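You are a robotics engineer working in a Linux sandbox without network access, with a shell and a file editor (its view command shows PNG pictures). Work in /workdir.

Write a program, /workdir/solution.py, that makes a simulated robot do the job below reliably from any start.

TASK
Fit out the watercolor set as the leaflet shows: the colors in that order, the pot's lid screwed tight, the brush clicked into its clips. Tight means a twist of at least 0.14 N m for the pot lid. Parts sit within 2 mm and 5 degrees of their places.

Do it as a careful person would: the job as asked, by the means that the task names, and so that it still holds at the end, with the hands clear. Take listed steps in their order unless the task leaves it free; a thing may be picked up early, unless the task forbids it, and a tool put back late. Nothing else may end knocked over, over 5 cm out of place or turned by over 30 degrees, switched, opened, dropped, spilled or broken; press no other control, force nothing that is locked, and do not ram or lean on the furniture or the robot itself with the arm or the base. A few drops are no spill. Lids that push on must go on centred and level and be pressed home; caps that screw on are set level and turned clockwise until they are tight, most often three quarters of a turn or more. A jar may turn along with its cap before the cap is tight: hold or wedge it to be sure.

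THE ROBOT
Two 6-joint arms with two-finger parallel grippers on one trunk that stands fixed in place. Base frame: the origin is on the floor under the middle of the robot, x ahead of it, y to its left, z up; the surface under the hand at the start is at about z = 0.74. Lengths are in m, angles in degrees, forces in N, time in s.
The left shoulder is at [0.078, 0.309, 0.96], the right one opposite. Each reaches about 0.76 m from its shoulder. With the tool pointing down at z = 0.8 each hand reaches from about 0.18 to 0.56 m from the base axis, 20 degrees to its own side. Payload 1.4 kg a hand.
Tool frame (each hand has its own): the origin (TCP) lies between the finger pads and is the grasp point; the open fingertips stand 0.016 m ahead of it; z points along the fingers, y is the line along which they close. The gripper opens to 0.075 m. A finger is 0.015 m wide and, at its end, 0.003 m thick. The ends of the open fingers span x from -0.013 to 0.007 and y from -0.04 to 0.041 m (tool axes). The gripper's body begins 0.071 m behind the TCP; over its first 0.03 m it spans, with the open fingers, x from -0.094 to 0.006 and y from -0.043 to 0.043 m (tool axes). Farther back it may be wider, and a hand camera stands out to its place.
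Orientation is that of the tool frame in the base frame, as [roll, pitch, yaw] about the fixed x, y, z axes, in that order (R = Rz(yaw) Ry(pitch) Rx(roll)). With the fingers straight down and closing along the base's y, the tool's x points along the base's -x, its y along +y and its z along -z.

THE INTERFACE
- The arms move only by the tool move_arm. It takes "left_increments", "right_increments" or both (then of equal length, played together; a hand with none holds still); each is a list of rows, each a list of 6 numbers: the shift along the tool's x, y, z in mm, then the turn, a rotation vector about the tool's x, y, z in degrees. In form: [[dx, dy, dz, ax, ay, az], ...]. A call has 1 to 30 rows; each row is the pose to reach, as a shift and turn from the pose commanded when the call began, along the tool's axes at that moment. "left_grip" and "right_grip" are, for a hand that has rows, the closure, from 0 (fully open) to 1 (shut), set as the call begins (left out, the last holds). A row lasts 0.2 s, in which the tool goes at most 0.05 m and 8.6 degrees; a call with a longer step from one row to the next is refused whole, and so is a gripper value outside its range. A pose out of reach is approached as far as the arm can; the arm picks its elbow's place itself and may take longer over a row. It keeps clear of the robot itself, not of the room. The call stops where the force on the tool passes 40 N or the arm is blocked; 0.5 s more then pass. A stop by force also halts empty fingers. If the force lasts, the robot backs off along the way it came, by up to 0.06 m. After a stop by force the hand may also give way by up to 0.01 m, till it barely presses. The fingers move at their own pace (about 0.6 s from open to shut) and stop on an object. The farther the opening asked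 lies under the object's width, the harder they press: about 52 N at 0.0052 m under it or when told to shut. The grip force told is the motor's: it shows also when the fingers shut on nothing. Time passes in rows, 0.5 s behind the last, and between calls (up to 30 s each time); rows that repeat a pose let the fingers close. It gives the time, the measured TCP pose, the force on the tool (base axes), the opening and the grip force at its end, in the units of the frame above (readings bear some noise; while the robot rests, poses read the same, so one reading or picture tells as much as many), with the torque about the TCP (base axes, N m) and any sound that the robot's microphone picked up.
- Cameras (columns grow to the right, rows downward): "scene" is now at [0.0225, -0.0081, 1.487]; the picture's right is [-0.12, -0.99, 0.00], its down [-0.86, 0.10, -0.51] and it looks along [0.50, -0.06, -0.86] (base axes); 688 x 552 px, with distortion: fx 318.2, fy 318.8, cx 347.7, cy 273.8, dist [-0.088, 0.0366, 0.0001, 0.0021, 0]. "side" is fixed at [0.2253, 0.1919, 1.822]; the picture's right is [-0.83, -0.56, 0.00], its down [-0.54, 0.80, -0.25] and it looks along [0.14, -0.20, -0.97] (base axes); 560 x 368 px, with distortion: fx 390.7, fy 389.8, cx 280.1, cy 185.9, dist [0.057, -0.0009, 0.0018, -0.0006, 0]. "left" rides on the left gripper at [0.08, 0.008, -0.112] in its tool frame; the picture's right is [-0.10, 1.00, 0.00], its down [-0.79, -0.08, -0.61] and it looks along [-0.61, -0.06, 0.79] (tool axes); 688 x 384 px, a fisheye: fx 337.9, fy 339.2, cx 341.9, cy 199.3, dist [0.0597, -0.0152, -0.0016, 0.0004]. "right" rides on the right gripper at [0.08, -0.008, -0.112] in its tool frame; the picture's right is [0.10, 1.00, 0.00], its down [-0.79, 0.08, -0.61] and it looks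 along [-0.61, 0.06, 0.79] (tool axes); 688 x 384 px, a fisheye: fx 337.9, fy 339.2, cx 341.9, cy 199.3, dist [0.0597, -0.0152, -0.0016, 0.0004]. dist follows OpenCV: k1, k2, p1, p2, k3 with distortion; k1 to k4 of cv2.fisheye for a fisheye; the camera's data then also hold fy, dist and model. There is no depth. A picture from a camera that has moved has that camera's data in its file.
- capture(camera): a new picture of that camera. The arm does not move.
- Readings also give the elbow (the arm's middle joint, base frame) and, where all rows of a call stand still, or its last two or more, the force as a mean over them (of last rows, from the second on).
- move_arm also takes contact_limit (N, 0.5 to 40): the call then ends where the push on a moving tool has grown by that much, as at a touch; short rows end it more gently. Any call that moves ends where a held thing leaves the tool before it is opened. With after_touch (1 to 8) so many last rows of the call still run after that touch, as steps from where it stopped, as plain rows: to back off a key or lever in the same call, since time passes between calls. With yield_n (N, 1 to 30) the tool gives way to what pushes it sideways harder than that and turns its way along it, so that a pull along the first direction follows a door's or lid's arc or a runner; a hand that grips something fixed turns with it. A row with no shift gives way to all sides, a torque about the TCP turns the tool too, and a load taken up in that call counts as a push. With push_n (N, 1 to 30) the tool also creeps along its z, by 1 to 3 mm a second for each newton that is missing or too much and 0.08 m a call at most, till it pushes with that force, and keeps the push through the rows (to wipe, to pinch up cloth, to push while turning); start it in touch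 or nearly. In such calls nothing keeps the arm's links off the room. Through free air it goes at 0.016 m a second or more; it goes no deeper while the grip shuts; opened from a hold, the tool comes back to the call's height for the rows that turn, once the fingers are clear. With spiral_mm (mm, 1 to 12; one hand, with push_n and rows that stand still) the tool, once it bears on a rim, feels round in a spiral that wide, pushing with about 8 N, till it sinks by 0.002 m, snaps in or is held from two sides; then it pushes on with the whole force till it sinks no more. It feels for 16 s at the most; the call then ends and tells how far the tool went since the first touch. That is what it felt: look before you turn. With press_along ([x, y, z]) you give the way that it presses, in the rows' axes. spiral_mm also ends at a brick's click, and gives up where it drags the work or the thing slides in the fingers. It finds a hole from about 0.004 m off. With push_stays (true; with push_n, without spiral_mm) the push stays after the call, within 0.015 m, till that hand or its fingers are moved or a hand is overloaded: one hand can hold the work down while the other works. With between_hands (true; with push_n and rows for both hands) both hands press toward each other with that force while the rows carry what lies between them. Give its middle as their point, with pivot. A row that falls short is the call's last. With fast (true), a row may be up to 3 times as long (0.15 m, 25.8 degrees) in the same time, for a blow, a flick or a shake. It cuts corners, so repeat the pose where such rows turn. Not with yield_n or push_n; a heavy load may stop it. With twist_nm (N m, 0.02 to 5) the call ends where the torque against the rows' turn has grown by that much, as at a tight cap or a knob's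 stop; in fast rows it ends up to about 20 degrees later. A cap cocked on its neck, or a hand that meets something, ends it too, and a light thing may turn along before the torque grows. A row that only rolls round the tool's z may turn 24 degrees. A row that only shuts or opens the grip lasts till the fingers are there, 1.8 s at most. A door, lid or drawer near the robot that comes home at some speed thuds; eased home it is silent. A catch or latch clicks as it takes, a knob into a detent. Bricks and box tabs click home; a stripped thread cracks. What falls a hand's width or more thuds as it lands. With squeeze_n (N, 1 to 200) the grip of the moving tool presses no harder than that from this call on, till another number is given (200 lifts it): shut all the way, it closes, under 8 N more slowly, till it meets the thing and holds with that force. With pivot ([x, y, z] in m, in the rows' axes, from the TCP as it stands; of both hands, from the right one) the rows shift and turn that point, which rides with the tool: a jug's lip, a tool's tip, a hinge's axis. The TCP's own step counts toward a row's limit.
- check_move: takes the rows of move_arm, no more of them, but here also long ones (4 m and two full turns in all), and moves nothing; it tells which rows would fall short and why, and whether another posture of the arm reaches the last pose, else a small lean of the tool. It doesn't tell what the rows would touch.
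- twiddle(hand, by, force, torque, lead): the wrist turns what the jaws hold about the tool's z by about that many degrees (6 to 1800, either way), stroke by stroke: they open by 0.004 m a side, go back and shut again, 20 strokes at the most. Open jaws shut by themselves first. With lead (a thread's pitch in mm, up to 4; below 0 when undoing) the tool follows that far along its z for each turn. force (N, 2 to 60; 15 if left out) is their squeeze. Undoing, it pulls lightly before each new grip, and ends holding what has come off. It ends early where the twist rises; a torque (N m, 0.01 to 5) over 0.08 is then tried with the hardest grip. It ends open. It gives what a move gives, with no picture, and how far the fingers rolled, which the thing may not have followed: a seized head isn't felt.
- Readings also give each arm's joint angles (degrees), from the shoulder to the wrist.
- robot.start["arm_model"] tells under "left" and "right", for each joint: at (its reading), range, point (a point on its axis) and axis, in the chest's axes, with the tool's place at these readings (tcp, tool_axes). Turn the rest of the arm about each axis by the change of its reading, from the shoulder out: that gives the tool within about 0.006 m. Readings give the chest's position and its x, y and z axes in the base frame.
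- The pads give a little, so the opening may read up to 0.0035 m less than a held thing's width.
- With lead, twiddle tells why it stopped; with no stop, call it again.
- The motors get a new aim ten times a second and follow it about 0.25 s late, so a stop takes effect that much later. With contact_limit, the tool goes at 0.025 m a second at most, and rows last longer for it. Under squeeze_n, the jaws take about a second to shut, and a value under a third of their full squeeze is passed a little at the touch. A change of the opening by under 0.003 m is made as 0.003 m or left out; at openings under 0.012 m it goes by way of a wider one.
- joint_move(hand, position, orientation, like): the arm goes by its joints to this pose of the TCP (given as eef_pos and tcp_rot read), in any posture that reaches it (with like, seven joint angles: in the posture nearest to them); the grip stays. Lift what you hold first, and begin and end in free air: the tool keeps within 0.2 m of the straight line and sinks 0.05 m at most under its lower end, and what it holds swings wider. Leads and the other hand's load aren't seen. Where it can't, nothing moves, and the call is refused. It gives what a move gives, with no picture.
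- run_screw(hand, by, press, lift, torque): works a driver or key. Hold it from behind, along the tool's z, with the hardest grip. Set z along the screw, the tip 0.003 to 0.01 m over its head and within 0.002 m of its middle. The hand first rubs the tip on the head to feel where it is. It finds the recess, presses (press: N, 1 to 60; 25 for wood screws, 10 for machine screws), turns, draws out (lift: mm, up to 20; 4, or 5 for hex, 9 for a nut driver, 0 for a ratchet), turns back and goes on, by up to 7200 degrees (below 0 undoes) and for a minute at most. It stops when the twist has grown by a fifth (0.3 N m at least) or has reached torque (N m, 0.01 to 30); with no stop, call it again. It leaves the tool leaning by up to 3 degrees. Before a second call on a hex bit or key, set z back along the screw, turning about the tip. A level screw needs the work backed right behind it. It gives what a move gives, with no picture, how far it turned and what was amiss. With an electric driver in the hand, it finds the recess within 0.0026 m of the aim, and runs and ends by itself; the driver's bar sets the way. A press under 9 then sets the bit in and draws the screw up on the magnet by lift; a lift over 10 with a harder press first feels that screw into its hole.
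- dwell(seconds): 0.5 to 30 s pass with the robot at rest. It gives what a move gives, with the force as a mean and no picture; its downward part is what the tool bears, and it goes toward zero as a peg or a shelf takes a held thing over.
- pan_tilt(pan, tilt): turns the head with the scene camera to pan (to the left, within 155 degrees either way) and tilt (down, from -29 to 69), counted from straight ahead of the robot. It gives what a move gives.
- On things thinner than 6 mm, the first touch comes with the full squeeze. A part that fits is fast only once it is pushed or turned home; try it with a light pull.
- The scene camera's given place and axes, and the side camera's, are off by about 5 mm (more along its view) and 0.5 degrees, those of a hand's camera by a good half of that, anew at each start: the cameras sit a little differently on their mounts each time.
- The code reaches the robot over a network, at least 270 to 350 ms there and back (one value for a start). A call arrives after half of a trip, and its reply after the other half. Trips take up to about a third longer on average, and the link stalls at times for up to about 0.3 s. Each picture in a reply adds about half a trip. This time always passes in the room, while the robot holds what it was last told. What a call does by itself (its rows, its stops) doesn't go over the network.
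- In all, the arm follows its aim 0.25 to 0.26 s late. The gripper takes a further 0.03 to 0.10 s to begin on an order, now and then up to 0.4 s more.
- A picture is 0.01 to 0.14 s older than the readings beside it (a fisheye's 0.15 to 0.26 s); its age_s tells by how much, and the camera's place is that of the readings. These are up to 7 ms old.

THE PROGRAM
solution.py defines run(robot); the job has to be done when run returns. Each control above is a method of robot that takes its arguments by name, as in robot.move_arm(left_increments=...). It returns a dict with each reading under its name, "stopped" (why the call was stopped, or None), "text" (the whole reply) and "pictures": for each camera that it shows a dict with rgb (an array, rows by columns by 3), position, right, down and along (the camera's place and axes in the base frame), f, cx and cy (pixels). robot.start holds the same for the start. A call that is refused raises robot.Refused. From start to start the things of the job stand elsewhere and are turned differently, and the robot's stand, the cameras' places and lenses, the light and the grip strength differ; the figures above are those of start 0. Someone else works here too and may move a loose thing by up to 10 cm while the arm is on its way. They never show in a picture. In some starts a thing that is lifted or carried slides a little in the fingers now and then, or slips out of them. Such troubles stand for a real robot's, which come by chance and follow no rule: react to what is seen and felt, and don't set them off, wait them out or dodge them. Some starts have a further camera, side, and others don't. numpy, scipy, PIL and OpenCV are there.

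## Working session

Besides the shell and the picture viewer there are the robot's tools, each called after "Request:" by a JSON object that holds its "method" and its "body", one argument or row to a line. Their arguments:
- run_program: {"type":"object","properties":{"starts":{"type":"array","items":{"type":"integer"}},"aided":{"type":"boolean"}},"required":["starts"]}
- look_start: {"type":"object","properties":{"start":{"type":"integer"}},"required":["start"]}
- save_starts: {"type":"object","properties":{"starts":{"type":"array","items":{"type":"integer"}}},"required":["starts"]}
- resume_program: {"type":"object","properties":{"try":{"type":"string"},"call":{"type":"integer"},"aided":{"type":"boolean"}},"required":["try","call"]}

Start 0 reads:
clock: 0.0
left_eef_pos: [0.2765, 0.4403, 0.9581]
left_tcp_rot: [179.1, -0.6, -179.7]
left_force: [-0.5, -0.2, -0.4]
left_ft_torque: [0.0, 0.01, 0.03]
left_opening: 0.0751
left_gripper_force: 0.1
left_joint angles: [-27.7, 5.5, 0.0, 103.9, 70.7, 91.1, -27.4]
left_elbow: [0.0999, 0.321, 1.223]
right_eef_pos: [0.3335, -0.2114, 0.9619]
right_tcp_rot: [179.2, 0.5, -179.9]
right_force: [-1.0, -0.1, 0.3]
right_ft_torque: [0.0, -0.01, 0.02]
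right_opening: 0.0751
right_gripper_force: 0.1
right_joint angles: [15.3, 12.1, 0.0, 95.2, 72.1, 89.4, 15.2]
right_elbow: [0.132, -0.2801, 1.2181]
chest position: [0.0001, -0.0001, 0.9601]
chest axes: [[1.0, 0.0, 0.0], [0.0, 1.0, 0.0], [0.0, 0.0, 1.0]]
head pan, tilt: [-6.7, 59.6]
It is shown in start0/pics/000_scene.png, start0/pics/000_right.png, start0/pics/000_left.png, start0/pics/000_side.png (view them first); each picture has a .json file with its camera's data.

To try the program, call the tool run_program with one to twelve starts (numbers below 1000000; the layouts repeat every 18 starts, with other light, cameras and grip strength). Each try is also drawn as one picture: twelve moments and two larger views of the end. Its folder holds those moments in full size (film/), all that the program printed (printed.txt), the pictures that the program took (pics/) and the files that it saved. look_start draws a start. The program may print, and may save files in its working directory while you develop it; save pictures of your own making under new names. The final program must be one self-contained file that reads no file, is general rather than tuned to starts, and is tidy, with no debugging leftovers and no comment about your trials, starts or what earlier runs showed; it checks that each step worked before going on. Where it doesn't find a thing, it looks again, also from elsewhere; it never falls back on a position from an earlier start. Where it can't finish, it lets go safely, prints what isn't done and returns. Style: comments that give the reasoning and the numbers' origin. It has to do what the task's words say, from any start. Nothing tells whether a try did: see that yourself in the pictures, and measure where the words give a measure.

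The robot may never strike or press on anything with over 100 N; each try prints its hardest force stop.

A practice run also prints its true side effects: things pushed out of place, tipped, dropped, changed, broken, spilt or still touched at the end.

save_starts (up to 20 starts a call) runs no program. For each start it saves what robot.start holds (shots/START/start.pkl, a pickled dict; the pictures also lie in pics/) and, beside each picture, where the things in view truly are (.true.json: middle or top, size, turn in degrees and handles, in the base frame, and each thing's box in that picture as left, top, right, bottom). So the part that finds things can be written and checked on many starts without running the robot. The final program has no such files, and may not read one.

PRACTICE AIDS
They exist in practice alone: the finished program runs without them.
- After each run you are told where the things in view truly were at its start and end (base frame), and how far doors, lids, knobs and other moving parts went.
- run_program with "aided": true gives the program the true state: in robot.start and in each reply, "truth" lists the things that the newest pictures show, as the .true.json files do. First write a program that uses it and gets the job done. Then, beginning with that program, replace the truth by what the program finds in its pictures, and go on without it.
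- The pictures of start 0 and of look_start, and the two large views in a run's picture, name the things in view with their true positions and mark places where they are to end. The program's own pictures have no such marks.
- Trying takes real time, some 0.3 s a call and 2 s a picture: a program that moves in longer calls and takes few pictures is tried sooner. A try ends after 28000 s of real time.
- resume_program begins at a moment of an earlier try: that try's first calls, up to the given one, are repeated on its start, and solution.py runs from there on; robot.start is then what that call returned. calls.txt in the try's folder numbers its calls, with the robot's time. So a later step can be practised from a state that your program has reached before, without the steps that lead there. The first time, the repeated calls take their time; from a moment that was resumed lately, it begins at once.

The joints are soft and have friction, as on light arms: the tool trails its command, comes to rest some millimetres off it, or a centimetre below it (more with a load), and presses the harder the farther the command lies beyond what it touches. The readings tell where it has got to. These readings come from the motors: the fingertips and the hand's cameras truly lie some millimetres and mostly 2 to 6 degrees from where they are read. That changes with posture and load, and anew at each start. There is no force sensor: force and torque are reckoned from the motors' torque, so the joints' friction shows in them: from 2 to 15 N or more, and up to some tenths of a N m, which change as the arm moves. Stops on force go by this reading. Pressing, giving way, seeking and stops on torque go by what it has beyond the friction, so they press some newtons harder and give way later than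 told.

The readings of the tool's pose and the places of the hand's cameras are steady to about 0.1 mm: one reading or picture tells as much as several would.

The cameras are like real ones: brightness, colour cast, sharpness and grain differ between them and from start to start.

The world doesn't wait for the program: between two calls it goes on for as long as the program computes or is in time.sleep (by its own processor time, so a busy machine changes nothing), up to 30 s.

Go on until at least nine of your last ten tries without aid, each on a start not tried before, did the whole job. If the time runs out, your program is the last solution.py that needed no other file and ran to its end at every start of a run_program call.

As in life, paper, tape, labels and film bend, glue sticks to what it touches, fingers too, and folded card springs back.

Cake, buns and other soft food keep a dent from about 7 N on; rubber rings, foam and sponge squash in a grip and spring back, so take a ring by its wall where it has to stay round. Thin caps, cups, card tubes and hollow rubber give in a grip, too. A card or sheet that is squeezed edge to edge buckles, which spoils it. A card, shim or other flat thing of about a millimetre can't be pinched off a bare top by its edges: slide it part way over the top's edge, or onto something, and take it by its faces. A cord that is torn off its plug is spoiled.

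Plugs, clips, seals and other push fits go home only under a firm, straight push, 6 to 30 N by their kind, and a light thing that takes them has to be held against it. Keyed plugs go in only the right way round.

```bash
cd /workdir; ls -laR . | head -50; cat start0/pics/*.json
```

```text
.:
total 16
drwxr-xr-x  4 agent agent 4096 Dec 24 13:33 .
drwxr-xr-x 22 root  root  4096 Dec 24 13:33 ..
drwxr-xr-x  2 agent agent 4096 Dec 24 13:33 pics
drwxr-xr-x  3 agent agent 4096 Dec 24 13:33 start0

./pics:
total 8
drwxr-xr-x 2 agent agent 4096 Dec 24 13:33 .
drwxr-xr-x 4 agent agent 4096 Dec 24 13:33 ..

./start0:
total 12
drwxr-xr-x 3 agent agent 4096 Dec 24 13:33 .
drwxr-xr-x 4 agent agent 4096 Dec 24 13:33 ..
drwxr-xr-x 2 agent agent 4096 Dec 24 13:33 pics

./start0/pics:
total 1644
drwxr-xr-x 2 agent agent   4096 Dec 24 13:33 .
drwxr-xr-x 3 agent agent   4096 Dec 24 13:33 ..
-rw-r--r-- 1 agent agent    275 Jan  1  1970 000_left.json
-rw-r--r-- 1 agent agent 346199 Jan  1  1970 000_left.png
-rw-r--r-- 1 agent agent    273 Jan  1  1970 000_right.json
-rw-r--r-- 1 agent agent 420029 Jan  1  1970 000_right.png
-rw-r--r-- 1 agent agent    276 Jan  1  1970 000_scene.json
-rw-r--r-- 1 agent agent 543470 Jan  1  1970 000_scene.png
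-rw-r--r-- 1 agent agent    275 Jan  1  1970 000_side.json
-rw-r--r-- 1 agent agent 340698 Jan  1  1970 000_side.png
{"position": [0.1979, 0.4459, 1.0726], "right": [0.0908, 0.9957, 0.0146], "down": [0.7944, -0.0813, 0.6019], "along": [0.6006, -0.043, -0.7984], "f": 337.9, "cx": 341.9, "cy": 199.3, "fy": 339.2, "dist": [0.0597, -0.0152, -0.0016, 0.0004], "model": "fisheye", "age_s": 0.224}{"position": [0.253, -0.2212, 1.0722], "right": [-0.0999, 0.9949, 0.0116], "down": [0.7821, 0.0714, 0.6191], "along": [0.615, 0.071, -0.7852], "f": 337.9, "cx": 341.9, "cy": 199.3, "fy": 339.2, "dist": [0.0597, -0.0152, -0.0016, 0.0004], "model": "fisheye", "age_s": 0.222}{"position": [0.0225, -0.0081, 1.487], "right": [-0.1174, -0.9931, 0.0], "down": [-0.8565, 0.1012, -0.5061], "along": [0.5026, -0.0594, -0.8625], "f": 318.2, "cx": 347.7, "cy": 273.8, "fy": 318.8, "dist": [-0.088, 0.0366, 0.0001, 0.0021, 0], "model": "radial", "age_s": 0.021}{"position": [0.2253, 0.1919, 1.822], "right": [-0.8279, -0.5609, 0.0], "down": [-0.5437, 0.8024, -0.2461], "along": [0.138, -0.2037, -0.9693], "f": 390.7, "cx": 280.1, "cy": 185.9, "fy": 389.8, "dist": [0.057, -0.0009, 0.0018, -0.0006, 0], "model": "radial", "age_s": 0.095}
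```

View /workdir/start0/pics/000_scene.png

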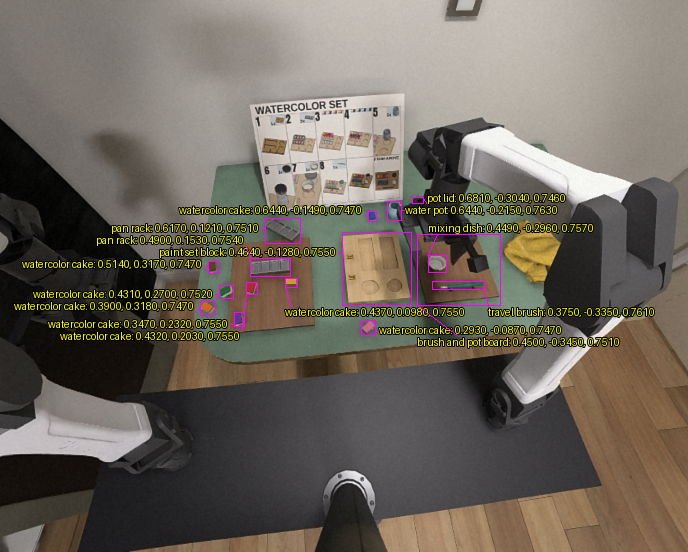

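View /workdir/start0/pics/000_right.png

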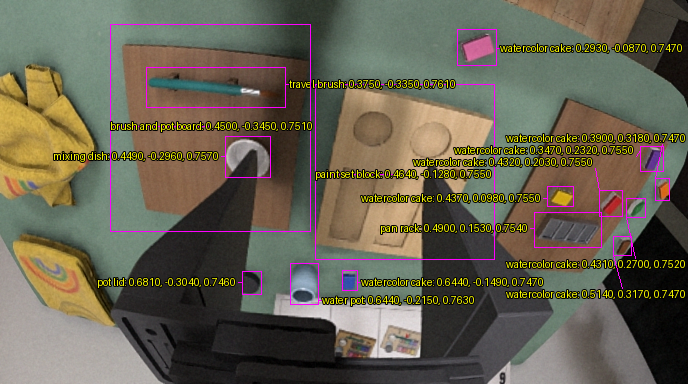

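View /workdir/start0/pics/000_left.png

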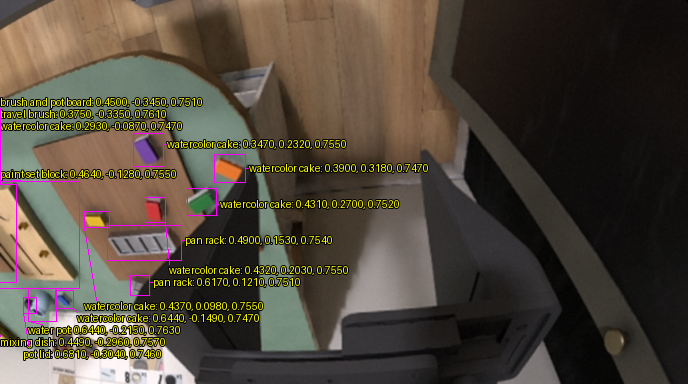

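View /workdir/start0/pics/000_side.png

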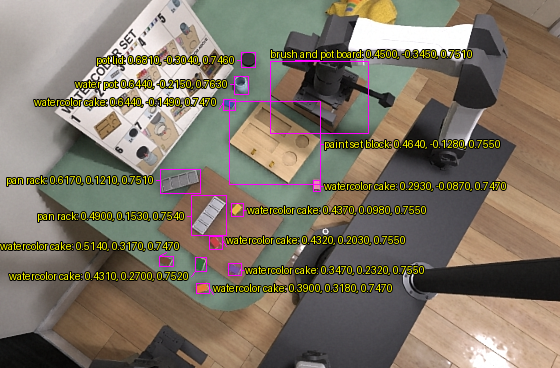

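Request:
{"method": "save_starts", "body": {
  "starts": [0,1,2,3,4,5,6,7,8,9,10,11,12,13,14,15,16,17]
}}

```text
shots/0: start.pkl, pics/000_scene.true.json, pics/000_right.true.json, pics/000_left.true.json, pics/000_side.true.json
shots/1: start.pkl, pics/000_scene.true.json, pics/000_right.true.json, pics/000_left.true.json, pics/000_side.true.json
shots/2: start.pkl, pics/000_scene.true.json, pics/000_right.true.json, pics/000_left.true.json, pics/000_side.true.json
shots/3: start.pkl, pics/000_scene.true.json, pics/000_right.true.json, pics/000_left.true.json, pics/000_side.true.json
shots/4: start.pkl, pics/000_scene.true.json, pics/000_right.true.json, pics/000_left.true.json, pics/000_side.true.json
shots/5: start.pkl, pics/000_scene.true.json, pics/000_right.true.json, pics/000_left.true.json, pics/000_side.true.json
shots/6: start.pkl, pics/000_scene.true.json, pics/000_right.true.json, pics/000_left.true.json, pics/000_side.true.json
shots/7: start.pkl, pics/000_scene.true.json, pics/000_right.true.json, pics/000_left.true.json, pics/000_side.true.json
shots/8: start.pkl, pics/000_scene.true.json, pics/000_right.true.json, pics/000_left.true.json, pics/000_side.true.json
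shots/9: start.pkl, pics/000_scene.true.json, pics/000_right.true.json, pics/000_left.true.json, pics/000_side.true.json
shots/10: start.pkl, pics/000_scene.true.json, pics/000_right.true.json, pics/000_left.true.json, pics/000_side.true.json
shots/11: start.pkl, pics/000_scene.true.json, pics/000_right.true.json, pics/000_left.true.json, pics/000_side.true.json
shots/12: start.pkl, pics/000_scene.true.json, pics/000_right.true.json, pics/000_left.true.json, pics/000_side.true.json
shots/13: start.pkl, pics/000_scene.true.json, pics/000_right.true.json, pics/000_left.true.json, pics/000_side.true.json
shots/14: start.pkl, pics/000_scene.true.json, pics/000_right.true.json, pics/000_left.true.json, pics/000_side.true.json
shots/15: start.pkl, pics/000_scene.true.json, pics/000_right.true.json, pics/000_left.true.json, pics/000_side.true.json
shots/16: start.pkl, pics/000_scene.true.json, pics/000_right.true.json, pics/000_left.true.json, pics/000_side.true.json
shots/17: start.pkl, pics/000_scene.true.json, pics/000_right.true.json, pics/000_left.true.json, pics/000_side.true.json
```

```bash
cd /workdir; ls -R shots | head -40; nproc; free -g; python3 -c "import cv2,scipy,numpy,sys;print(cv2.__version__,scipy.__version__,numpy.__version__,sys.version)"; pip list 2>/dev/null
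```

```text
shots:
0
1
10
11
12
13
14
15
16
17
2
3
4
5
6
7
8
9

shots/0:
pics
start.pkl

shots/0/pics:
000_left.json
000_left.png
000_left.true.json
000_right.json
000_right.png
000_right.true.json
000_scene.json
000_scene.png
000_scene.true.json
000_side.json
000_side.png
000_side.true.json

shots/1:
pics
2
               total        used        free      shared  buff/cache   available
Mem:               3           0           3           0           0           3
Swap:              0           0           0
4.12.0 1.16.1 2.3.5 3.13.15 (main, Aug  5 2026, 12:25:43) [GCC 15.3.0]
```

```bash
cd /workdir; python3 -c "
import json,pickle
for c in ['scene','side']:
  d=json.load(open('shots/0/pics/000_%s.true.json'%c))
  print(type(d))
  for t in (d if isinstance(d,list) else d.items()): print(t)
s=pickle.load(open('shots/0/start.pkl','rb'))
for k,v in s.items():
  if k!='pictures': print(k,v)
print({k:list(v) for k,v in s['pictures'].items()})
"; python3 -m pip list 2>/dev/null; ls /usr/local/lib/python3*/site-packages; which gcc g++ cc
```

```text
<class 'dict'>
('time_s', 0.0)
('things', [{'name': 'paint set block', 'centre': [0.464, -0.128, 0.755], 'size': [0.21, 0.16, 0.03], 'yaw': 179.0, 'tilt': 0, 'foot_top_z': [0.74, 0.769], 'box': [342, 232, 411, 305]}, {'name': 'pan rack', 'centre': [0.49, 0.153, 0.754], 'size': [0.106, 0.038, 0.013], 'yaw': -90.0, 'tilt': 0, 'foot_top_z': [0.748, 0.761], 'box': [250, 258, 290, 276]}, {'name': 'pan rack', 'centre': [0.617, 0.121, 0.751], 'size': [0.106, 0.038, 0.013], 'yaw': 50.0, 'tilt': 6, 'foot_top_z': [0.74, 0.763], 'box': [265, 218, 300, 243]}, {'name': 'watercolor cake', 'centre': [0.437, 0.098, 0.755], 'size': [0.019, 0.03, 0.014], 'yaw': 174.0, 'tilt': 0, 'foot_top_z': [0.748, 0.762], 'box': [285, 278, 297, 287]}, {'name':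 'watercolor cake', 'centre': [0.39, 0.318, 0.747], 'size': [0.019, 0.03, 0.014], 'yaw': -38.0, 'tilt': 0, 'foot_top_z': [0.74, 0.754], 'box': [200, 301, 215, 314]}, {'name': 'watercolor cake', 'centre': [0.432, 0.203, 0.755], 'size': [0.019, 0.03, 0.014], 'yaw': -106.0, 'tilt': 0, 'foot_top_z': [0.748, 0.762], 'box': [246, 282, 257, 294]}, {'name': 'watercolor cake', 'centre': [0.293, -0.087, 0.747], 'size': [0.019, 0.03, 0.014], 'yaw': -145.0, 'tilt': 0, 'foot_top_z': [0.74, 0.754], 'box': [361, 320, 375, 335]}, {'name': 'watercolor cake', 'centre': [0.347, 0.232, 0.755], 'size': [0.019, 0.03, 0.014], 'yaw': 100.0, 'tilt': 0, 'foot_top_z': [0.748, 0.762], 'box': [234, 312, 244, 326]}, {'name': 'watercolor cake', 'centre': [0.644, -0.149, 0.747], 'size': [0.019, 0.03, 0.014], 'yaw': 96.0, 'tilt': 0, 'foot_top_z': [0.74, 0.754], 'box': [368, 211, 376, 221]}, {'name': 'watercolor cake', 'centre': [0.431, 0.27, 0.752], 'size': [0.019, 0.03, 0.014], 'yaw': 12.0, 'tilt': 22, 'foot_top_z': [0.74, 0.765], 'box': [219, 285, 233, 298]}, {'name': 'watercolor cake', 'centre': [0.514, 0.317, 0.747], 'size': [0.019, 0.03, 0.014], 'yaw': 103.0, 'tilt': 0, 'foot_top_z': [0.74, 0.754], 'box': [208, 261, 218, 273]}, {'name': 'water pot', 'centre': [0.644, -0.215, 0.763], 'size': [0.038, 0.038, 0.046], 'yaw': 35.0, 'tilt': 0, 'foot_top_z': [0.74, 0.786], 'box': [387, 201, 401, 220]}, {'name': 'mixing dish', 'centre': [0.449, -0.296, 0.757], 'size': [0.048, 0.048, 0.019], 'yaw': 27.0, 'tilt': 0, 'foot_top_z': [0.748, 0.767], 'box': [428, 255, 446, 272]}, {'name': 'pot lid', 'centre': [0.681, -0.304, 0.746], 'size': [0.043, 0.043, 0.013], 'yaw': 173.0, 'tilt': 0, 'foot_top_z': [0.74, 0.753], 'box': [412, 197, 423, 203]}, {'name': 'travel brush', 'centre': [0.375, -0.335, 0.761], 'size': [0.14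, 0.01, 0.01], 'yaw': -90.0, 'tilt': 7, 'foot_top_z': [0.755, 0.766], 'box': [432, 281, 484, 289]}, {'name': 'brush and pot board', 'centre': [0.45, -0.345, 0.751], 'size': [0.2, 0.22, 0.022], 'yaw': -90.0, 'tilt': 0, 'foot_top_z': [0.74, 0.761], 'box': [417, 234, 500, 305]}])
<class 'dict'>
('time_s', 0.0)
('things', [{'name': 'paint set block', 'centre': [0.464, -0.128, 0.755], 'size': [0.21, 0.16, 0.03], 'yaw': 179.0, 'tilt': 0, 'foot_top_z': [0.74, 0.769], 'box': [229, 101, 320, 184]}, {'name': 'pan rack', 'centre': [0.49, 0.153, 0.754], 'size': [0.106, 0.038, 0.013], 'yaw': -90.0, 'tilt': 0, 'foot_top_z': [0.748, 0.761], 'box': [191, 195, 226, 235]}, {'name': 'pan rack', 'centre': [0.617, 0.121, 0.751], 'size': [0.106, 0.038, 0.013], 'yaw': 50.0, 'tilt': 6, 'foot_top_z': [0.74, 0.763], 'box': [160, 169, 200, 193]}, {'name': 'watercolor cake', 'centre': [0.437, 0.098, 0.755], 'size': [0.019, 0.03, 0.014], 'yaw': 174.0, 'tilt': 0, 'foot_top_z': [0.748, 0.762], 'box': [231, 203, 243, 216]}, {'name': 'watercolor cake', 'centre': [0.39, 0.318, 0.747], 'size': [0.019, 0.03, 0.014], 'yaw': -38.0, 'tilt': 0, 'foot_top_z': [0.74, 0.754], 'box': [196, 283, 209, 293]}, {'name': 'watercolor cake', 'centre': [0.432, 0.203, 0.755], 'size': [0.019, 0.03, 0.014], 'yaw': -106.0, 'tilt': 0, 'foot_top_z': [0.748, 0.762], 'box': [209, 236, 222, 249]}, {'name': 'watercolor cake', 'centre': [0.293, -0.087, 0.747], 'size': [0.019, 0.03, 0.014], 'yaw': -145.0, 'tilt': 0, 'foot_top_z': [0.74, 0.754], 'box': [313, 180, 320, 191]}, {'name': 'watercolor cake', 'centre': [0.347, 0.232, 0.755], 'size': [0.019, 0.03, 0.014], 'yaw': 100.0, 'tilt': 0, 'foot_top_z': [0.748, 0.762], 'box': [228, 263, 241, 275]}, {'name': 'watercolor cake', 'centre': [0.644, -0.149, 0.747], 'size': [0.019, 0.03, 0.014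], 'yaw': 96.0, 'tilt': 0, 'foot_top_z': [0.74, 0.754], 'box': [223, 99, 235, 110]}, {'name': 'watercolor cake', 'centre': [0.431, 0.27, 0.752], 'size': [0.019, 0.03, 0.014], 'yaw': 12.0, 'tilt': 22, 'foot_top_z': [0.74, 0.765], 'box': [195, 257, 206, 271]}, {'name': 'watercolor cake', 'centre': [0.514, 0.317, 0.747], 'size': [0.019, 0.03, 0.014], 'yaw': 103.0, 'tilt': 0, 'foot_top_z': [0.74, 0.754], 'box': [159, 256, 173, 266]}, {'name': 'water pot', 'centre': [0.644, -0.215, 0.763], 'size': [0.038, 0.038, 0.046], 'yaw': 35.0, 'tilt': 0, 'foot_top_z': [0.74, 0.786], 'box': [234, 76, 248, 94]}, {'name': 'mixing dish', 'centre': [0.449, -0.296, 0.757], 'size': [0.048, 0.048, 0.019], 'yaw': 27.0, 'tilt': 0, 'foot_top_z': [0.748, 0.767]}, {'name': 'pot lid', 'centre': [0.681, -0.304, 0.746], 'size': [0.043, 0.043, 0.013], 'yaw': 173.0, 'tilt': 0, 'foot_top_z': [0.74, 0.753], 'box': [241, 52, 255, 67]}, {'name': 'travel brush', 'centre': [0.375, -0.335, 0.761], 'size': [0.14, 0.01, 0.01], 'yaw': -90.0, 'tilt': 7, 'foot_top_z': [0.755, 0.766]}, {'name': 'brush and pot board', 'centre': [0.45, -0.345, 0.751], 'size': [0.2, 0.22, 0.022], 'yaw': -90.0, 'tilt': 0, 'foot_top_z': [0.74, 0.761], 'box': [270, 61, 368, 133]}])
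stopped None
text clock: 0.0
left_eef_pos: [0.2765, 0.4403, 0.9581]
left_tcp_rot: [179.1, -0.6, -179.7]
left_force: [-0.5, -0.2, -0.4]
left_ft_torque: [0.0, 0.01, 0.03]
left_opening: 0.0751
left_gripper_force: 0.1
left_joint angles: [-27.7, 5.5, 0.0, 103.9, 70.7, 91.1, -27.4]
left_elbow: [0.0999, 0.321, 1.223]
right_eef_pos: [0.3335, -0.2114, 0.9619]
right_tcp_rot: [179.2, 0.5, -179.9]
right_force: [-1.0, -0.1, 0.3]
right_ft_torque: [0.0, -0.01, 0.02]
right_opening: 0.0751
right_gripper_force: 0.1
right_joint angles: [15.3, 12.1, 0.0, 95.2, 72.1, 89.4, 15.2]
right_elbow: [0.132, -0.2801, 1.2181]
chest position: [0.0001, -0.0001, 0.9601]
chest axes: [[1.0, 0.0, 0.0], [0.0, 1.0, 0.0], [0.0, 0.0, 1.0]]
head pan, tilt: [-6.7, 59.6]
clock 0.0
left_eef_pos [0.2765, 0.4403, 0.9581]
left_tcp_rot [179.1, -0.6, -179.7]
left_force [-0.5, -0.2, -0.4]
left_ft_torque [0.0, 0.01, 0.03]
left_opening 0.0751
left_gripper_force 0.1
left_joint angles [-27.7, 5.5, 0.0, 103.9, 70.7, 91.1, -27.4]
left_elbow [0.0999, 0.321, 1.223]
right_eef_pos [0.3335, -0.2114, 0.9619]
right_tcp_rot [179.2, 0.5, -179.9]
right_force [-1.0, -0.1, 0.3]
right_ft_torque [0.0, -0.01, 0.02]
right_opening 0.0751
right_gripper_force 0.1
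right_joint angles [15.3, 12.1, 0.0, 95.2, 72.1, 89.4, 15.2]
right_elbow [0.132, -0.2801, 1.2181]
chest position [0.0001, -0.0001, 0.9601]
chest axes [[1.0, 0.0, 0.0], [0.0, 1.0, 0.0], [0.0, 0.0, 1.0]]
head pan, tilt [-6.7, 59.6]
arm_model {'left': {'at': [-27.68, 5.52, 0.0, 103.88, 70.7, 91.12, -27.36], 'range': [[-148.0, 173.0], [-88.0, 118.0], [0.0, 0.0], [2.0, 175.0], [-88.0, 88.0], [2.0, 178.0], [-118.0, 118.0]], 'point': [[0.06, 0.3, -0.0409], [0.0777, 0.3093, 0.0], [0.0777, 0.3093, 0.0], [0.1002, 0.3211, 0.2628], [0.3225, 0.4377, 0.238], [0.3574, 0.456, 0.1639], [0.322, 0.4382, 0.1287]], 'axis': [[0.0, 0.0, -1.0], [-0.4645, 0.8856, 0.0], [0.0, 0.0, 0.0], [-0.4645, 0.8856, 0.0], [-0.4645, 0.8856, 0.0], [0.8856, 0.4645, -0.0017], [0.0106, -0.0165, 0.9998]], 'slides': [False, False, False, False, False, False, False], 'tcp': [0.2766, 0.4401, -0.0018], 'tool_axes': [[-0.9999, -0.0056, 0.0105], [-0.0054, 0.9998, 0.0166], [-0.0106, 0.0165, -0.9998]]}, 'right': {'at': [15.28, 12.05, 0.0, 95.23, 72.06, 89.39, 15.21], 'range': [[-148.0, 173.0], [-88.0, 118.0], [0.0, 0.0], [2.0, 175.0], [-88.0, 88.0], [2.0, 178.0], [-118.0, 118.0]], 'point': [[0.06, -0.3, -0.0409], [0.0793, -0.2947, 0.0], [0.0793, -0.2947, 0.0], [0.1325, -0.2802, 0.2582], [0.3753, -0.2138, 0.2427], [0.4143, -0.2032, 0.1691], [0.3765, -0.2131, 0.1334]], 'axis': [[0.0, 0.0, 1.0], [-0.2636, 0.9646, 0.0], [0.0, 0.0, 0.0], [-0.2636, 0.9646, 0.0], [-0.2636, 0.9646, 0.0], [-0.9646, -0.2635, -0.0115], [0.0083, 0.0134, -0.9999]], 'slides': [False, False, False, False, False, False, False], 'tcp': [0.3335, -0.2114, 0.002], 'tool_axes': [[-1.0, -0.0012, -0.0083], [-0.0013, 0.9999, 0.0134], [0.0083, 0.0134, -0.9999]]}}
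which: no gcc in (/usr/local/sbin:/usr/local/bin:/usr/sbin:/usr/bin:/sbin:/bin)
which: no g++ in (/usr/local/sbin:/usr/local/bin:/usr/sbin:/usr/bin:/sbin:/bin)
which: no cc in (/usr/local/sbin:/usr/local/bin:/usr/sbin:/usr/bin:/sbin:/bin)
```

View /workdir/shots/0/pics/000_scene.png

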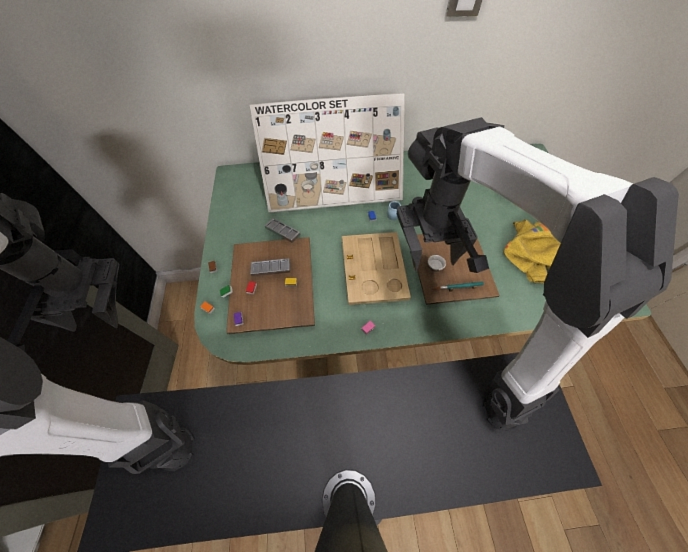

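```bash
cd /workdir; mkdir -p tmp; cat > tmp/mont.py <<'E'
import cv2,numpy as np
for k in range(3):
    ims=[]
    for s in range(6*k,6*k+6):
        im=cv2.imread(f'shots/{s}/pics/000_scene.png')
        im=im[60:420,100:620].copy()
        cv2.putText(im,str(s),(5,25),0,0.8,(0,0,255),2)
        ims.append(im)
    cv2.imwrite(f'tmp/m{k}.png',np.vstack([np.hstack(ims[:3]),np.hstack(ims[3:])]))
im=cv2.imread('shots/0/pics/000_scene.png')
cv2.imwrite('tmp/a.png',cv2.resize(im[85:220,240:415],None,fx=7,fy=7,interpolation=cv2.INTER_CUBIC))
E
python3 tmp/mont.py
```

```text
(no output)
```

View /workdir/tmp/m0.png

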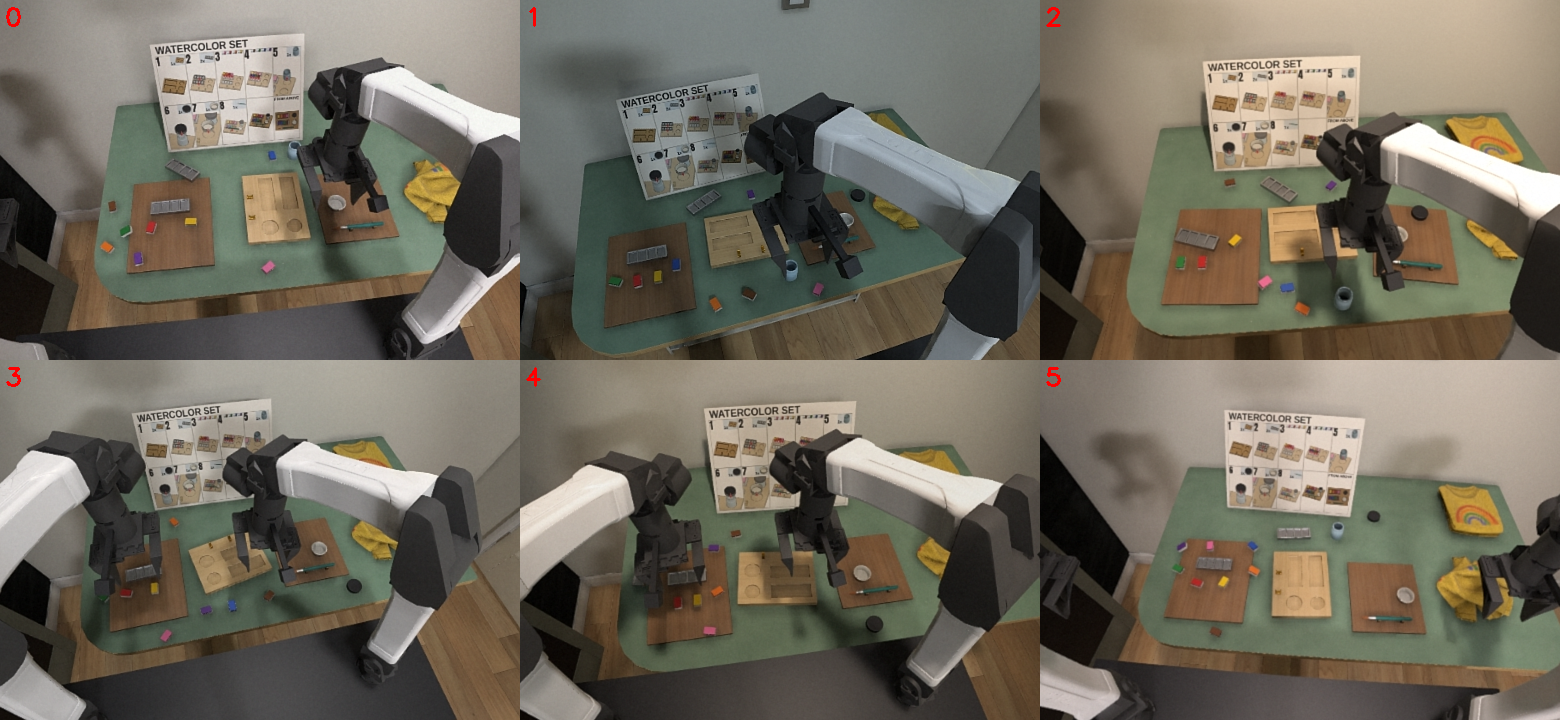

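View /workdir/tmp/m1.png

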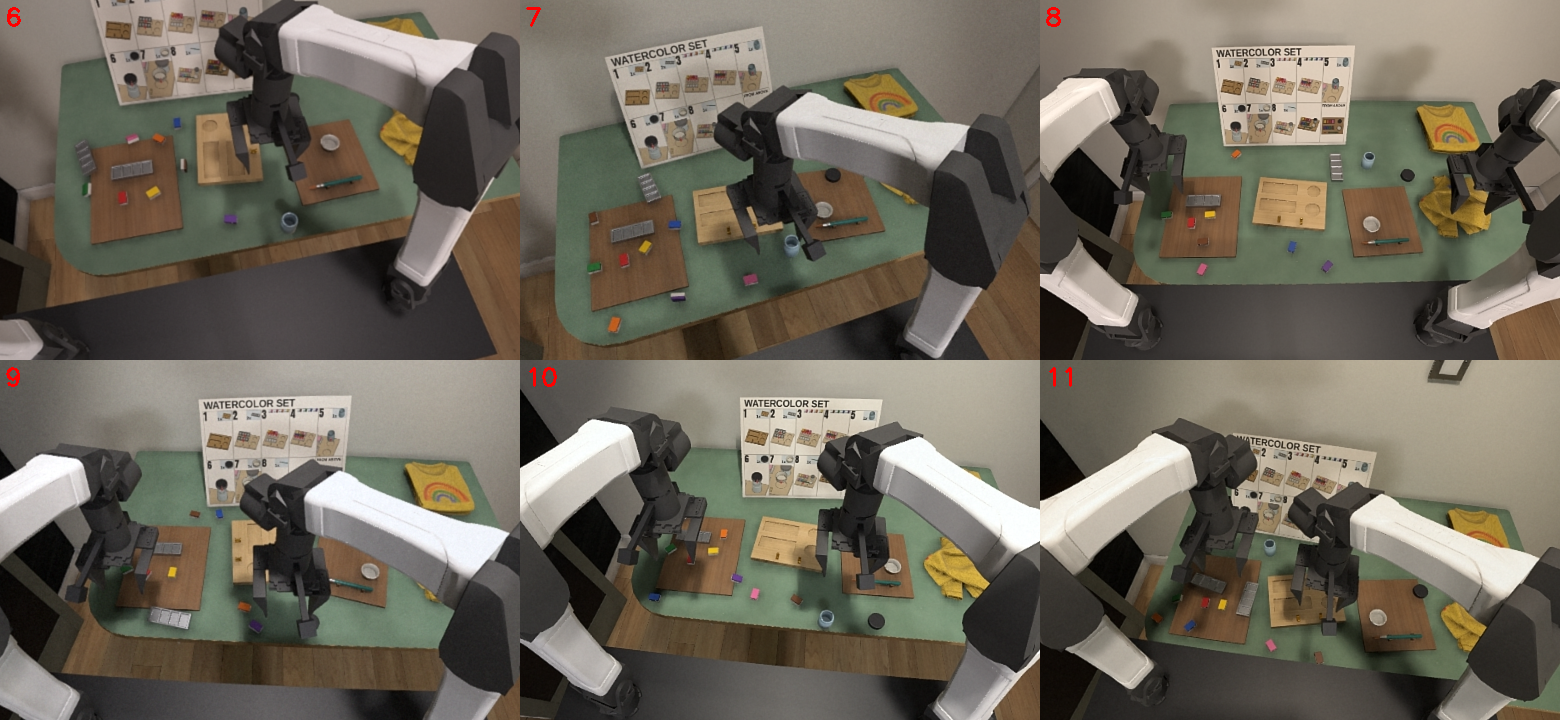

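View /workdir/tmp/m2.png

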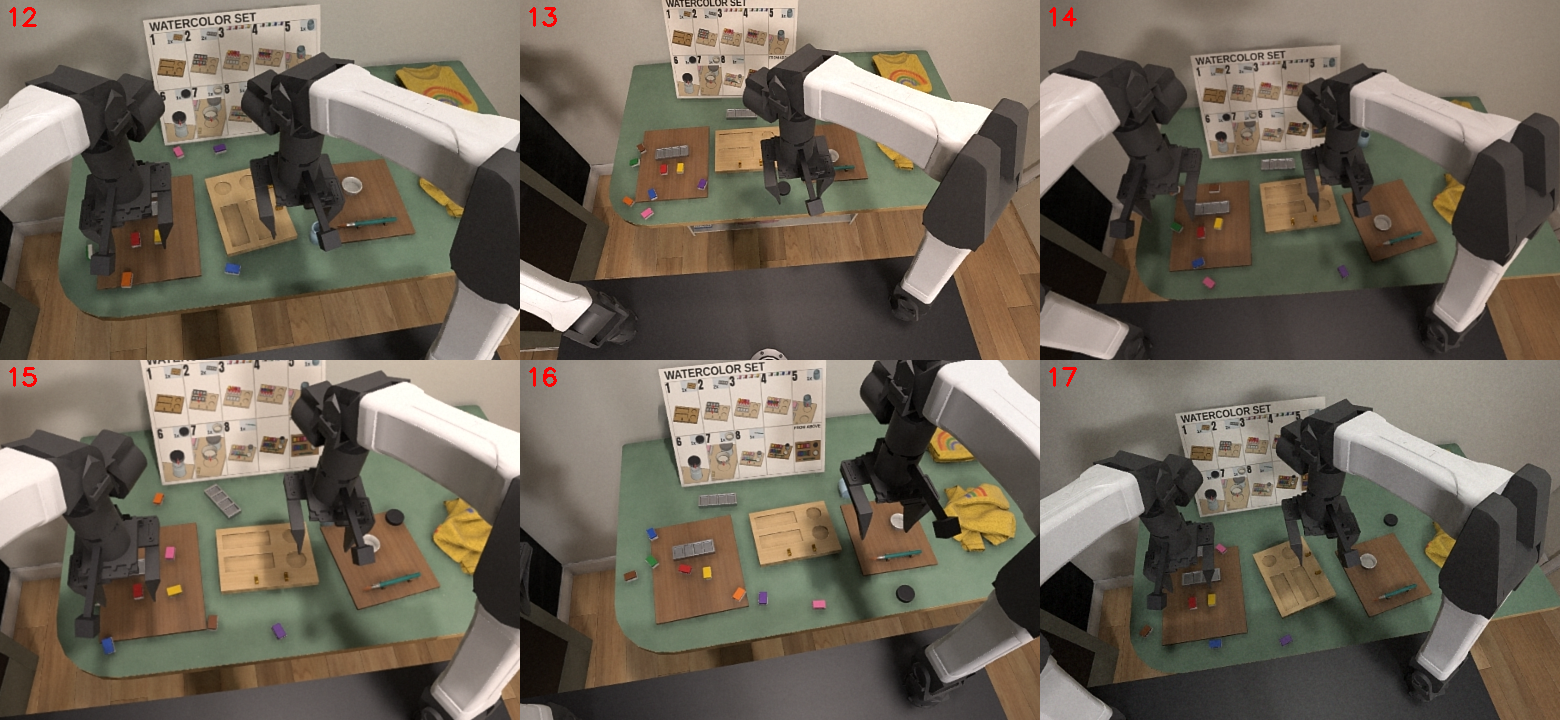

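View /workdir/tmp/a.png

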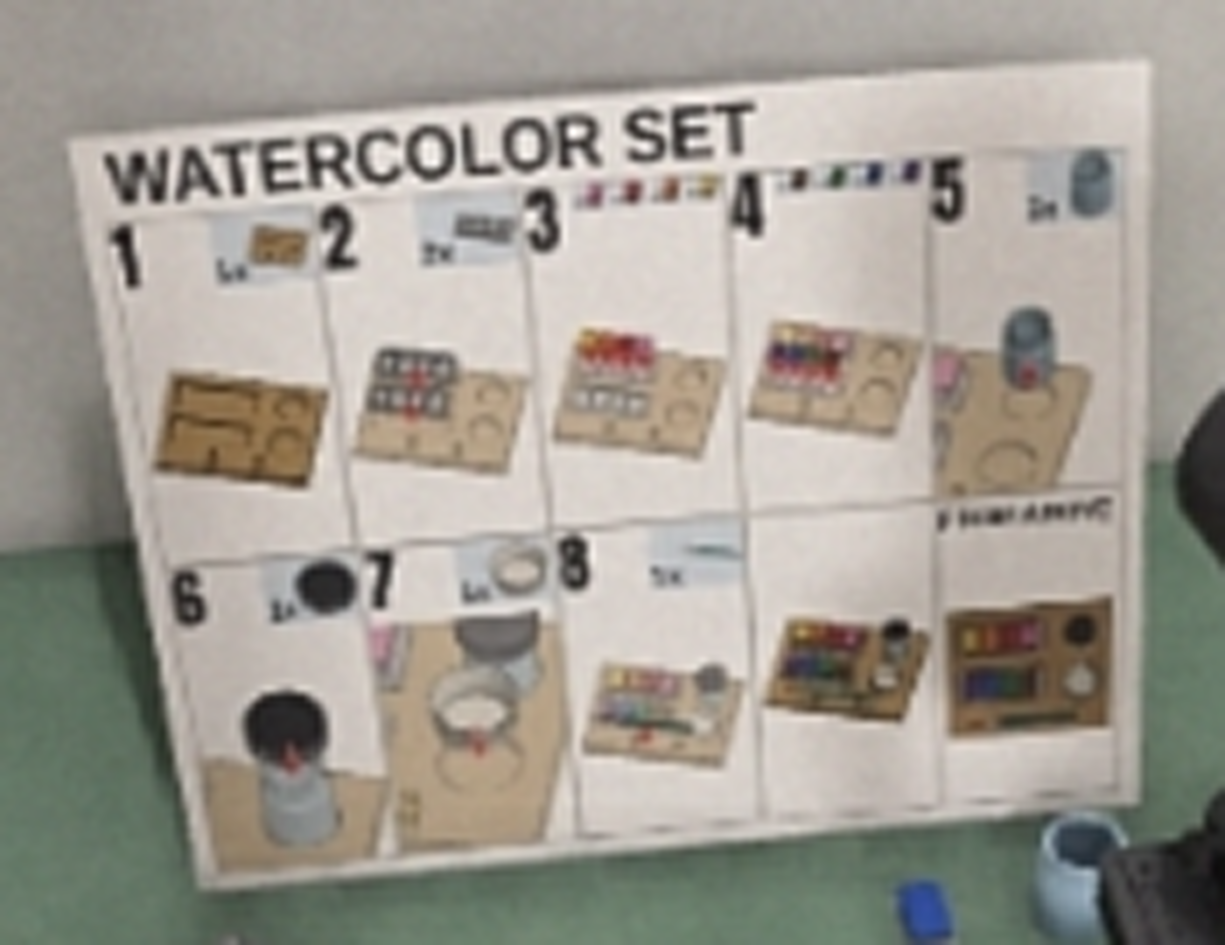

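```bash
cd /workdir; cat > tmp/tab.py <<'E'
import json,glob,pickle
for s in range(18):
    th={}
    for f in glob.glob(f'shots/{s}/pics/*.true.json'):
        for t in json.load(open(f))['things']:
            th[(t['name'],tuple(t['centre']))]=t
    st=pickle.load(open(f'shots/{s}/start.pkl','rb'))
    print('==',s,list(st['pictures']),st['left_eef_pos'],st['right_eef_pos'],st['head pan, tilt'], st['pictures']['scene']['position'],st['pictures']['scene']['f'],st['pictures']['left']['f'])
    for k in sorted(th):
        t=th[k]
        print('  ',t['name'][:14].ljust(14),t['centre'],t['yaw'],t['tilt'],t['foot_top_z'], {a:b for a,b in t.items() if a not in('name','centre','yaw','tilt','foot_top_z','box','size')} or '')
E
python3 tmp/tab.py
```

```text
== 0 ['scene', 'right', 'left', 'side'] [0.2765, 0.4403, 0.9581] [0.3335, -0.2114, 0.9619] [-6.7, 59.6] [ 0.0225 -0.0081  1.487 ] 318.2 337.9
   brush and pot  [0.45, -0.345, 0.751] -90.0 0 [0.74, 0.761] 
   mixing dish    [0.449, -0.296, 0.757] 27.0 0 [0.748, 0.767] 
   paint set bloc [0.464, -0.128, 0.755] 179.0 0 [0.74, 0.769] 
   pan rack       [0.49, 0.153, 0.754] -90.0 0 [0.748, 0.761] 
   pan rack       [0.617, 0.121, 0.751] 50.0 6 [0.74, 0.763] 
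   pot lid        [0.681, -0.304, 0.746] 173.0 0 [0.74, 0.753] 
   travel brush   [0.375, -0.335, 0.761] -90.0 7 [0.755, 0.766] 
   water pot      [0.644, -0.215, 0.763] 35.0 0 [0.74, 0.786] 
   watercolor cak [0.293, -0.087, 0.747] -145.0 0 [0.74, 0.754] 
   watercolor cak [0.347, 0.232, 0.755] 100.0 0 [0.748, 0.762] 
   watercolor cak [0.39, 0.318, 0.747] -38.0 0 [0.74, 0.754] 
   watercolor cak [0.431, 0.27, 0.752] 12.0 22 [0.74, 0.765] 
   watercolor cak [0.432, 0.203, 0.755] -106.0 0 [0.748, 0.762] 
   watercolor cak [0.437, 0.098, 0.755] 174.0 0 [0.748, 0.762] 
   watercolor cak [0.514, 0.317, 0.747] 103.0 0 [0.74, 0.754] 
   watercolor cak [0.644, -0.149, 0.747] 96.0 0 [0.74, 0.754] 
== 1 ['scene', 'right', 'left', 'side'] [0.2829, 0.4293, 0.9577] [0.2937, -0.1599, 1.0231] [-15.8, 50.2] [ 0.0301 -0.0215  1.4992] 333.5 337.9
   brush and pot  [0.55, -0.345, 0.751] -90.0 0 [0.74, 0.761] 
   mixing dish    [0.538, -0.394, 0.757] 83.0 0 [0.748, 0.767] 
   paint set bloc [0.576, -0.112, 0.755] -93.0 0 [0.74, 0.769] 
   pan rack       [0.582, 0.155, 0.754] -92.0 0 [0.748, 0.761] 
   pan rack       [0.733, -0.022, 0.746] 118.0 0 [0.74, 0.753] 
   pot lid        [0.628, -0.482, 0.746] 47.0 0 [0.74, 0.753] 
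   travel brush   [0.475, -0.335, 0.761] -90.0 7 [0.755, 0.766] 
   water pot      [0.428, -0.192, 0.763] 63.0 0 [0.74, 0.786] 
   watercolor cak [0.366, -0.245, 0.747] 49.0 0 [0.74, 0.754] 
   watercolor cak [0.399, 0.006, 0.747] 107.0 0 [0.74, 0.754] 
   watercolor cak [0.401, -0.079, 0.747] -43.0 0 [0.74, 0.754] 
   watercolor cak [0.507, 0.132, 0.755] -95.0 0 [0.748, 0.762] 
   watercolor cak [0.509, 0.184, 0.755] -89.0 0 [0.748, 0.762] 
   watercolor cak [0.524, 0.24, 0.755] -27.0 0 [0.748, 0.762] 
   watercolor cak [0.531, 0.083, 0.755] 83.0 0 [0.748, 0.762] 
   watercolor cak [0.723, -0.166, 0.747] 89.0 0 [0.74, 0.754] 
== 2 ['scene', 'right', 'left', 'side'] [0.2706, 0.4538, 0.9584] [0.3055, -0.1322, 0.961] [-4.1, 52.3] [ 0.0308 -0.0055  1.4962] 356.8 337.9
   brush and pot  [0.487, -0.349, 0.751] -101.0 0 [0.74, 0.761] 
   mixing dish    [0.497, -0.309, 0.757] -127.0 0 [0.748, 0.767] 
   paint set bloc [0.53, -0.095, 0.755] -90.0 0 [0.74, 0.769] 
   pan rack       [0.526, 0.19, 0.754] -109.0 0 [0.748, 0.761] 
   pan rack       [0.681, -0.024, 0.746] 47.0 0 [0.74, 0.753] 
   pot lid        [0.566, -0.389, 0.754] 139.0 0 [0.748, 0.761] 
   travel brush   [0.415, -0.324, 0.761] -101.0 7 [0.755, 0.766] 
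   water pot      [0.341, -0.146, 0.763] -113.0 0 [0.74, 0.786] 
   watercolor cak [0.33, -0.054, 0.747] -33.0 0 [0.74, 0.754] 
   watercolor cak [0.383, -0.025, 0.747] -175.0 0 [0.74, 0.754] 
   watercolor cak [0.399, 0.026, 0.751] -143.0 16 [0.74, 0.763] 
   watercolor cak [0.459, 0.172, 0.755] -91.0 0 [0.748, 0.762] 
   watercolor cak [0.462, 0.224, 0.755] -94.0 0 [0.748, 0.762] 
   watercolor cak [0.514, 0.095, 0.755] 49.0 0 [0.748, 0.762] 
   watercolor cak [0.683, -0.17, 0.747] 44.0 0 [0.74, 0.754] 
   watercolor cak [0.716, 0.113, 0.747] -169.0 0 [0.74, 0.754] 
== 3 ['scene', 'right', 'left', 'side'] [0.303, 0.1402, 1.0107] [0.306, -0.1221, 0.9625] [-11.8, 61.5] [ 0.0192 -0.0136  1.4847] 284.0 337.9
   mixing dish    [0.435, -0.326, 0.757] 178.0 0 [0.748, 0.767] 
   paint set bloc [0.461, -0.051, 0.755] 102.0 0 [0.74, 0.769] 
   pan board      [0.442, 0.206, 0.744] -89.0 0 [0.74, 0.748] 
   pan rack       [0.468, 0.209, 0.754] 93.0 0 [0.748, 0.761] 
   pan rack       [0.587, 0.284, 0.753] 167.0 7 [0.74, 0.766] 
   pot lid        [0.298, -0.393, 0.746] -165.0 0 [0.74, 0.753] 
   travel brush   [0.375, -0.285, 0.761] -90.0 7 [0.755, 0.766] 
   water pot      [0.619, -0.183, 0.763] -123.0 0 [0.74, 0.786] 
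   watercolor cak [0.264, 0.158, 0.747] -133.0 0 [0.74, 0.754] 
   watercolor cak [0.312, -0.031, 0.747] 90.0 0 [0.74, 0.754] 
   watercolor cak [0.314, 0.042, 0.747] -175.0 0 [0.74, 0.754] 
   watercolor cak [0.32, -0.14, 0.747] -140.0 0 [0.74, 0.754] 
   watercolor cak [0.409, 0.179, 0.755] -92.0 0 [0.748, 0.762] 
   watercolor cak [0.411, 0.262, 0.755] 163.0 0 [0.748, 0.762] 
   watercolor cak [0.418, 0.334, 0.747] 135.0 0 [0.74, 0.754] 
   watercolor cak [0.645, 0.104, 0.747] 122.0 0 [0.74, 0.754] 
== 4 ['scene', 'right', 'left', 'side'] [0.3077, 0.1288, 0.962] [0.3053, -0.1346, 0.9619] [-8.2, 61.0] [ 0.0205 -0.0096  1.4853] 303.6 337.9
   mixing dish    [0.378, -0.319, 0.757] 116.0 0 [0.748, 0.767] 
   paint set bloc [0.405, -0.085, 0.755] 83.0 0 [0.74, 0.769] 
   pan board      [0.398, 0.16, 0.744] -89.0 0 [0.74, 0.748] 
   pan rack       [0.438, 0.161, 0.754] -89.0 0 [0.748, 0.761] 
   pan rack       [0.485, 0.288, 0.752] -13.0 10 [0.74, 0.763] 
   pot lid        [0.237, -0.316, 0.746] -109.0 0 [0.74, 0.753] 
   travel brush   [0.325, -0.335, 0.761] -90.0 7 [0.755, 0.766] 
   water pot      [0.558, -0.26, 0.758] 95.0 92 [0.735, 0.781] 
   watercolor cak [0.274, 0.105, 0.755] 167.0 0 [0.748, 0.762] 
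   watercolor cak [0.364, 0.134, 0.755] -92.0 0 [0.748, 0.762] 
   watercolor cak [0.364, 0.186, 0.755] -86.0 0 [0.748, 0.762] 
   watercolor cak [0.377, 0.26, 0.755] -157.0 0 [0.748, 0.762] 
   watercolor cak [0.382, 0.079, 0.755] 27.0 0 [0.748, 0.762] 
   watercolor cak [0.504, 0.18, 0.755] -31.0 0 [0.748, 0.762] 
   watercolor cak [0.523, 0.081, 0.755] 170.0 0 [0.748, 0.762] 
   watercolor cak [0.571, 0.014, 0.747] -174.0 0 [0.74, 0.754] 
== 5 ['scene', 'right', 'left', 'side'] [0.2277, 0.5023, 0.9599] [0.287, -0.4194, 0.9588] [4.9, 59.4] [0.0229 0.0058 1.4872] 294.2 337.9
   mixing dish    [0.422, -0.301, 0.757] 53.0 0 [0.748, 0.767] 
   paint set bloc [0.448, -0.007, 0.755] -176.0 0 [0.74, 0.769] 
   pan rack       [0.49, 0.253, 0.754] -90.0 0 [0.748, 0.761] 
   pan rack       [0.628, 0.024, 0.746] 96.0 0 [0.74, 0.753] 
   pot lid        [0.726, -0.241, 0.746] 120.0 0 [0.74, 0.753] 
   travel brush   [0.351, -0.24, 0.761] -88.0 7 [0.755, 0.766] 
   water pot      [0.637, -0.113, 0.763] 171.0 0 [0.74, 0.786] 
   watercolor cak [0.284, 0.209, 0.747] -18.0 0 [0.74, 0.754] 
   watercolor cak [0.422, 0.29, 0.755] -16.0 0 [0.748, 0.762] 
   watercolor cak [0.43, 0.213, 0.755] 70.0 0 [0.748, 0.762] 
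   watercolor cak [0.465, 0.358, 0.755] 159.0 0 [0.748, 0.762] 
   watercolor cak [0.477, 0.133, 0.752] -16.0 19 [0.74, 0.764] 
   watercolor cak [0.546, 0.368, 0.753] -162.0 25 [0.74, 0.767] 
   watercolor cak [0.554, 0.279, 0.755] -79.0 0 [0.748, 0.762] 
   watercolor cak [0.563, 0.147, 0.755] 140.0 0 [0.748, 0.762] Traceback (most recent call last):
  File "/workdir/tmp/tab.py", line 11, in <module>
    print('  ',t['name'][:14].ljust(14),t['centre'],t['yaw'],t['tilt'],t['foot_top_z'], {a:b for a,b in t.items() if a not in('name','centre','yaw','tilt','foot_top_z','box','size')} or '')
                                                    ~^^^^^^^
KeyError: 'yaw'
```

Request:
{"method": "look_start", "body": {
  "start": 6
}}

```text
clock: 0.0
left_eef_pos: [0.2487, 0.4806, 0.9611]
left_tcp_rot: [179.5, -0.8, -179.6]
left_force: [-0.4, -0.1, 0.0]
left_ft_torque: [-0.03, -0.01, 0.01]
left_opening: 0.075
left_gripper_force: 0.0
left_joint angles: [-37.4, 5.4, 0.0, 103.4, 71.6, 90.9, -37.0]
left_elbow: [0.0959, 0.327, 1.2229]
right_eef_pos: [0.3152, -0.1087, 0.9624]
right_tcp_rot: [179.1, 0.3, -179.8]
right_force: [-0.7, -0.2, -0.1]
right_ft_torque: [0.02, -0.02, 0.02]
right_opening: 0.075
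right_gripper_force: 0.1
right_joint angles: [32.4, 17.7, 0.0, 88.0, 73.5, 89.4, 32.1]
right_elbow: [0.1451, -0.2461, 1.212]
chest position: [-0.0001, -0.0, 0.96]
chest axes: [[1.0, 0.0, 0.0], [0.0, 1.0, 0.0], [0.0, 0.0, 1.0]]
head pan, tilt: [-11.5, 66.9]
pictures: runs/002_start6/pics/000_scene.png, runs/002_start6/pics/000_right.png, runs/002_start6/pics/000_left.png, runs/002_start6/pics/000_side.png
```

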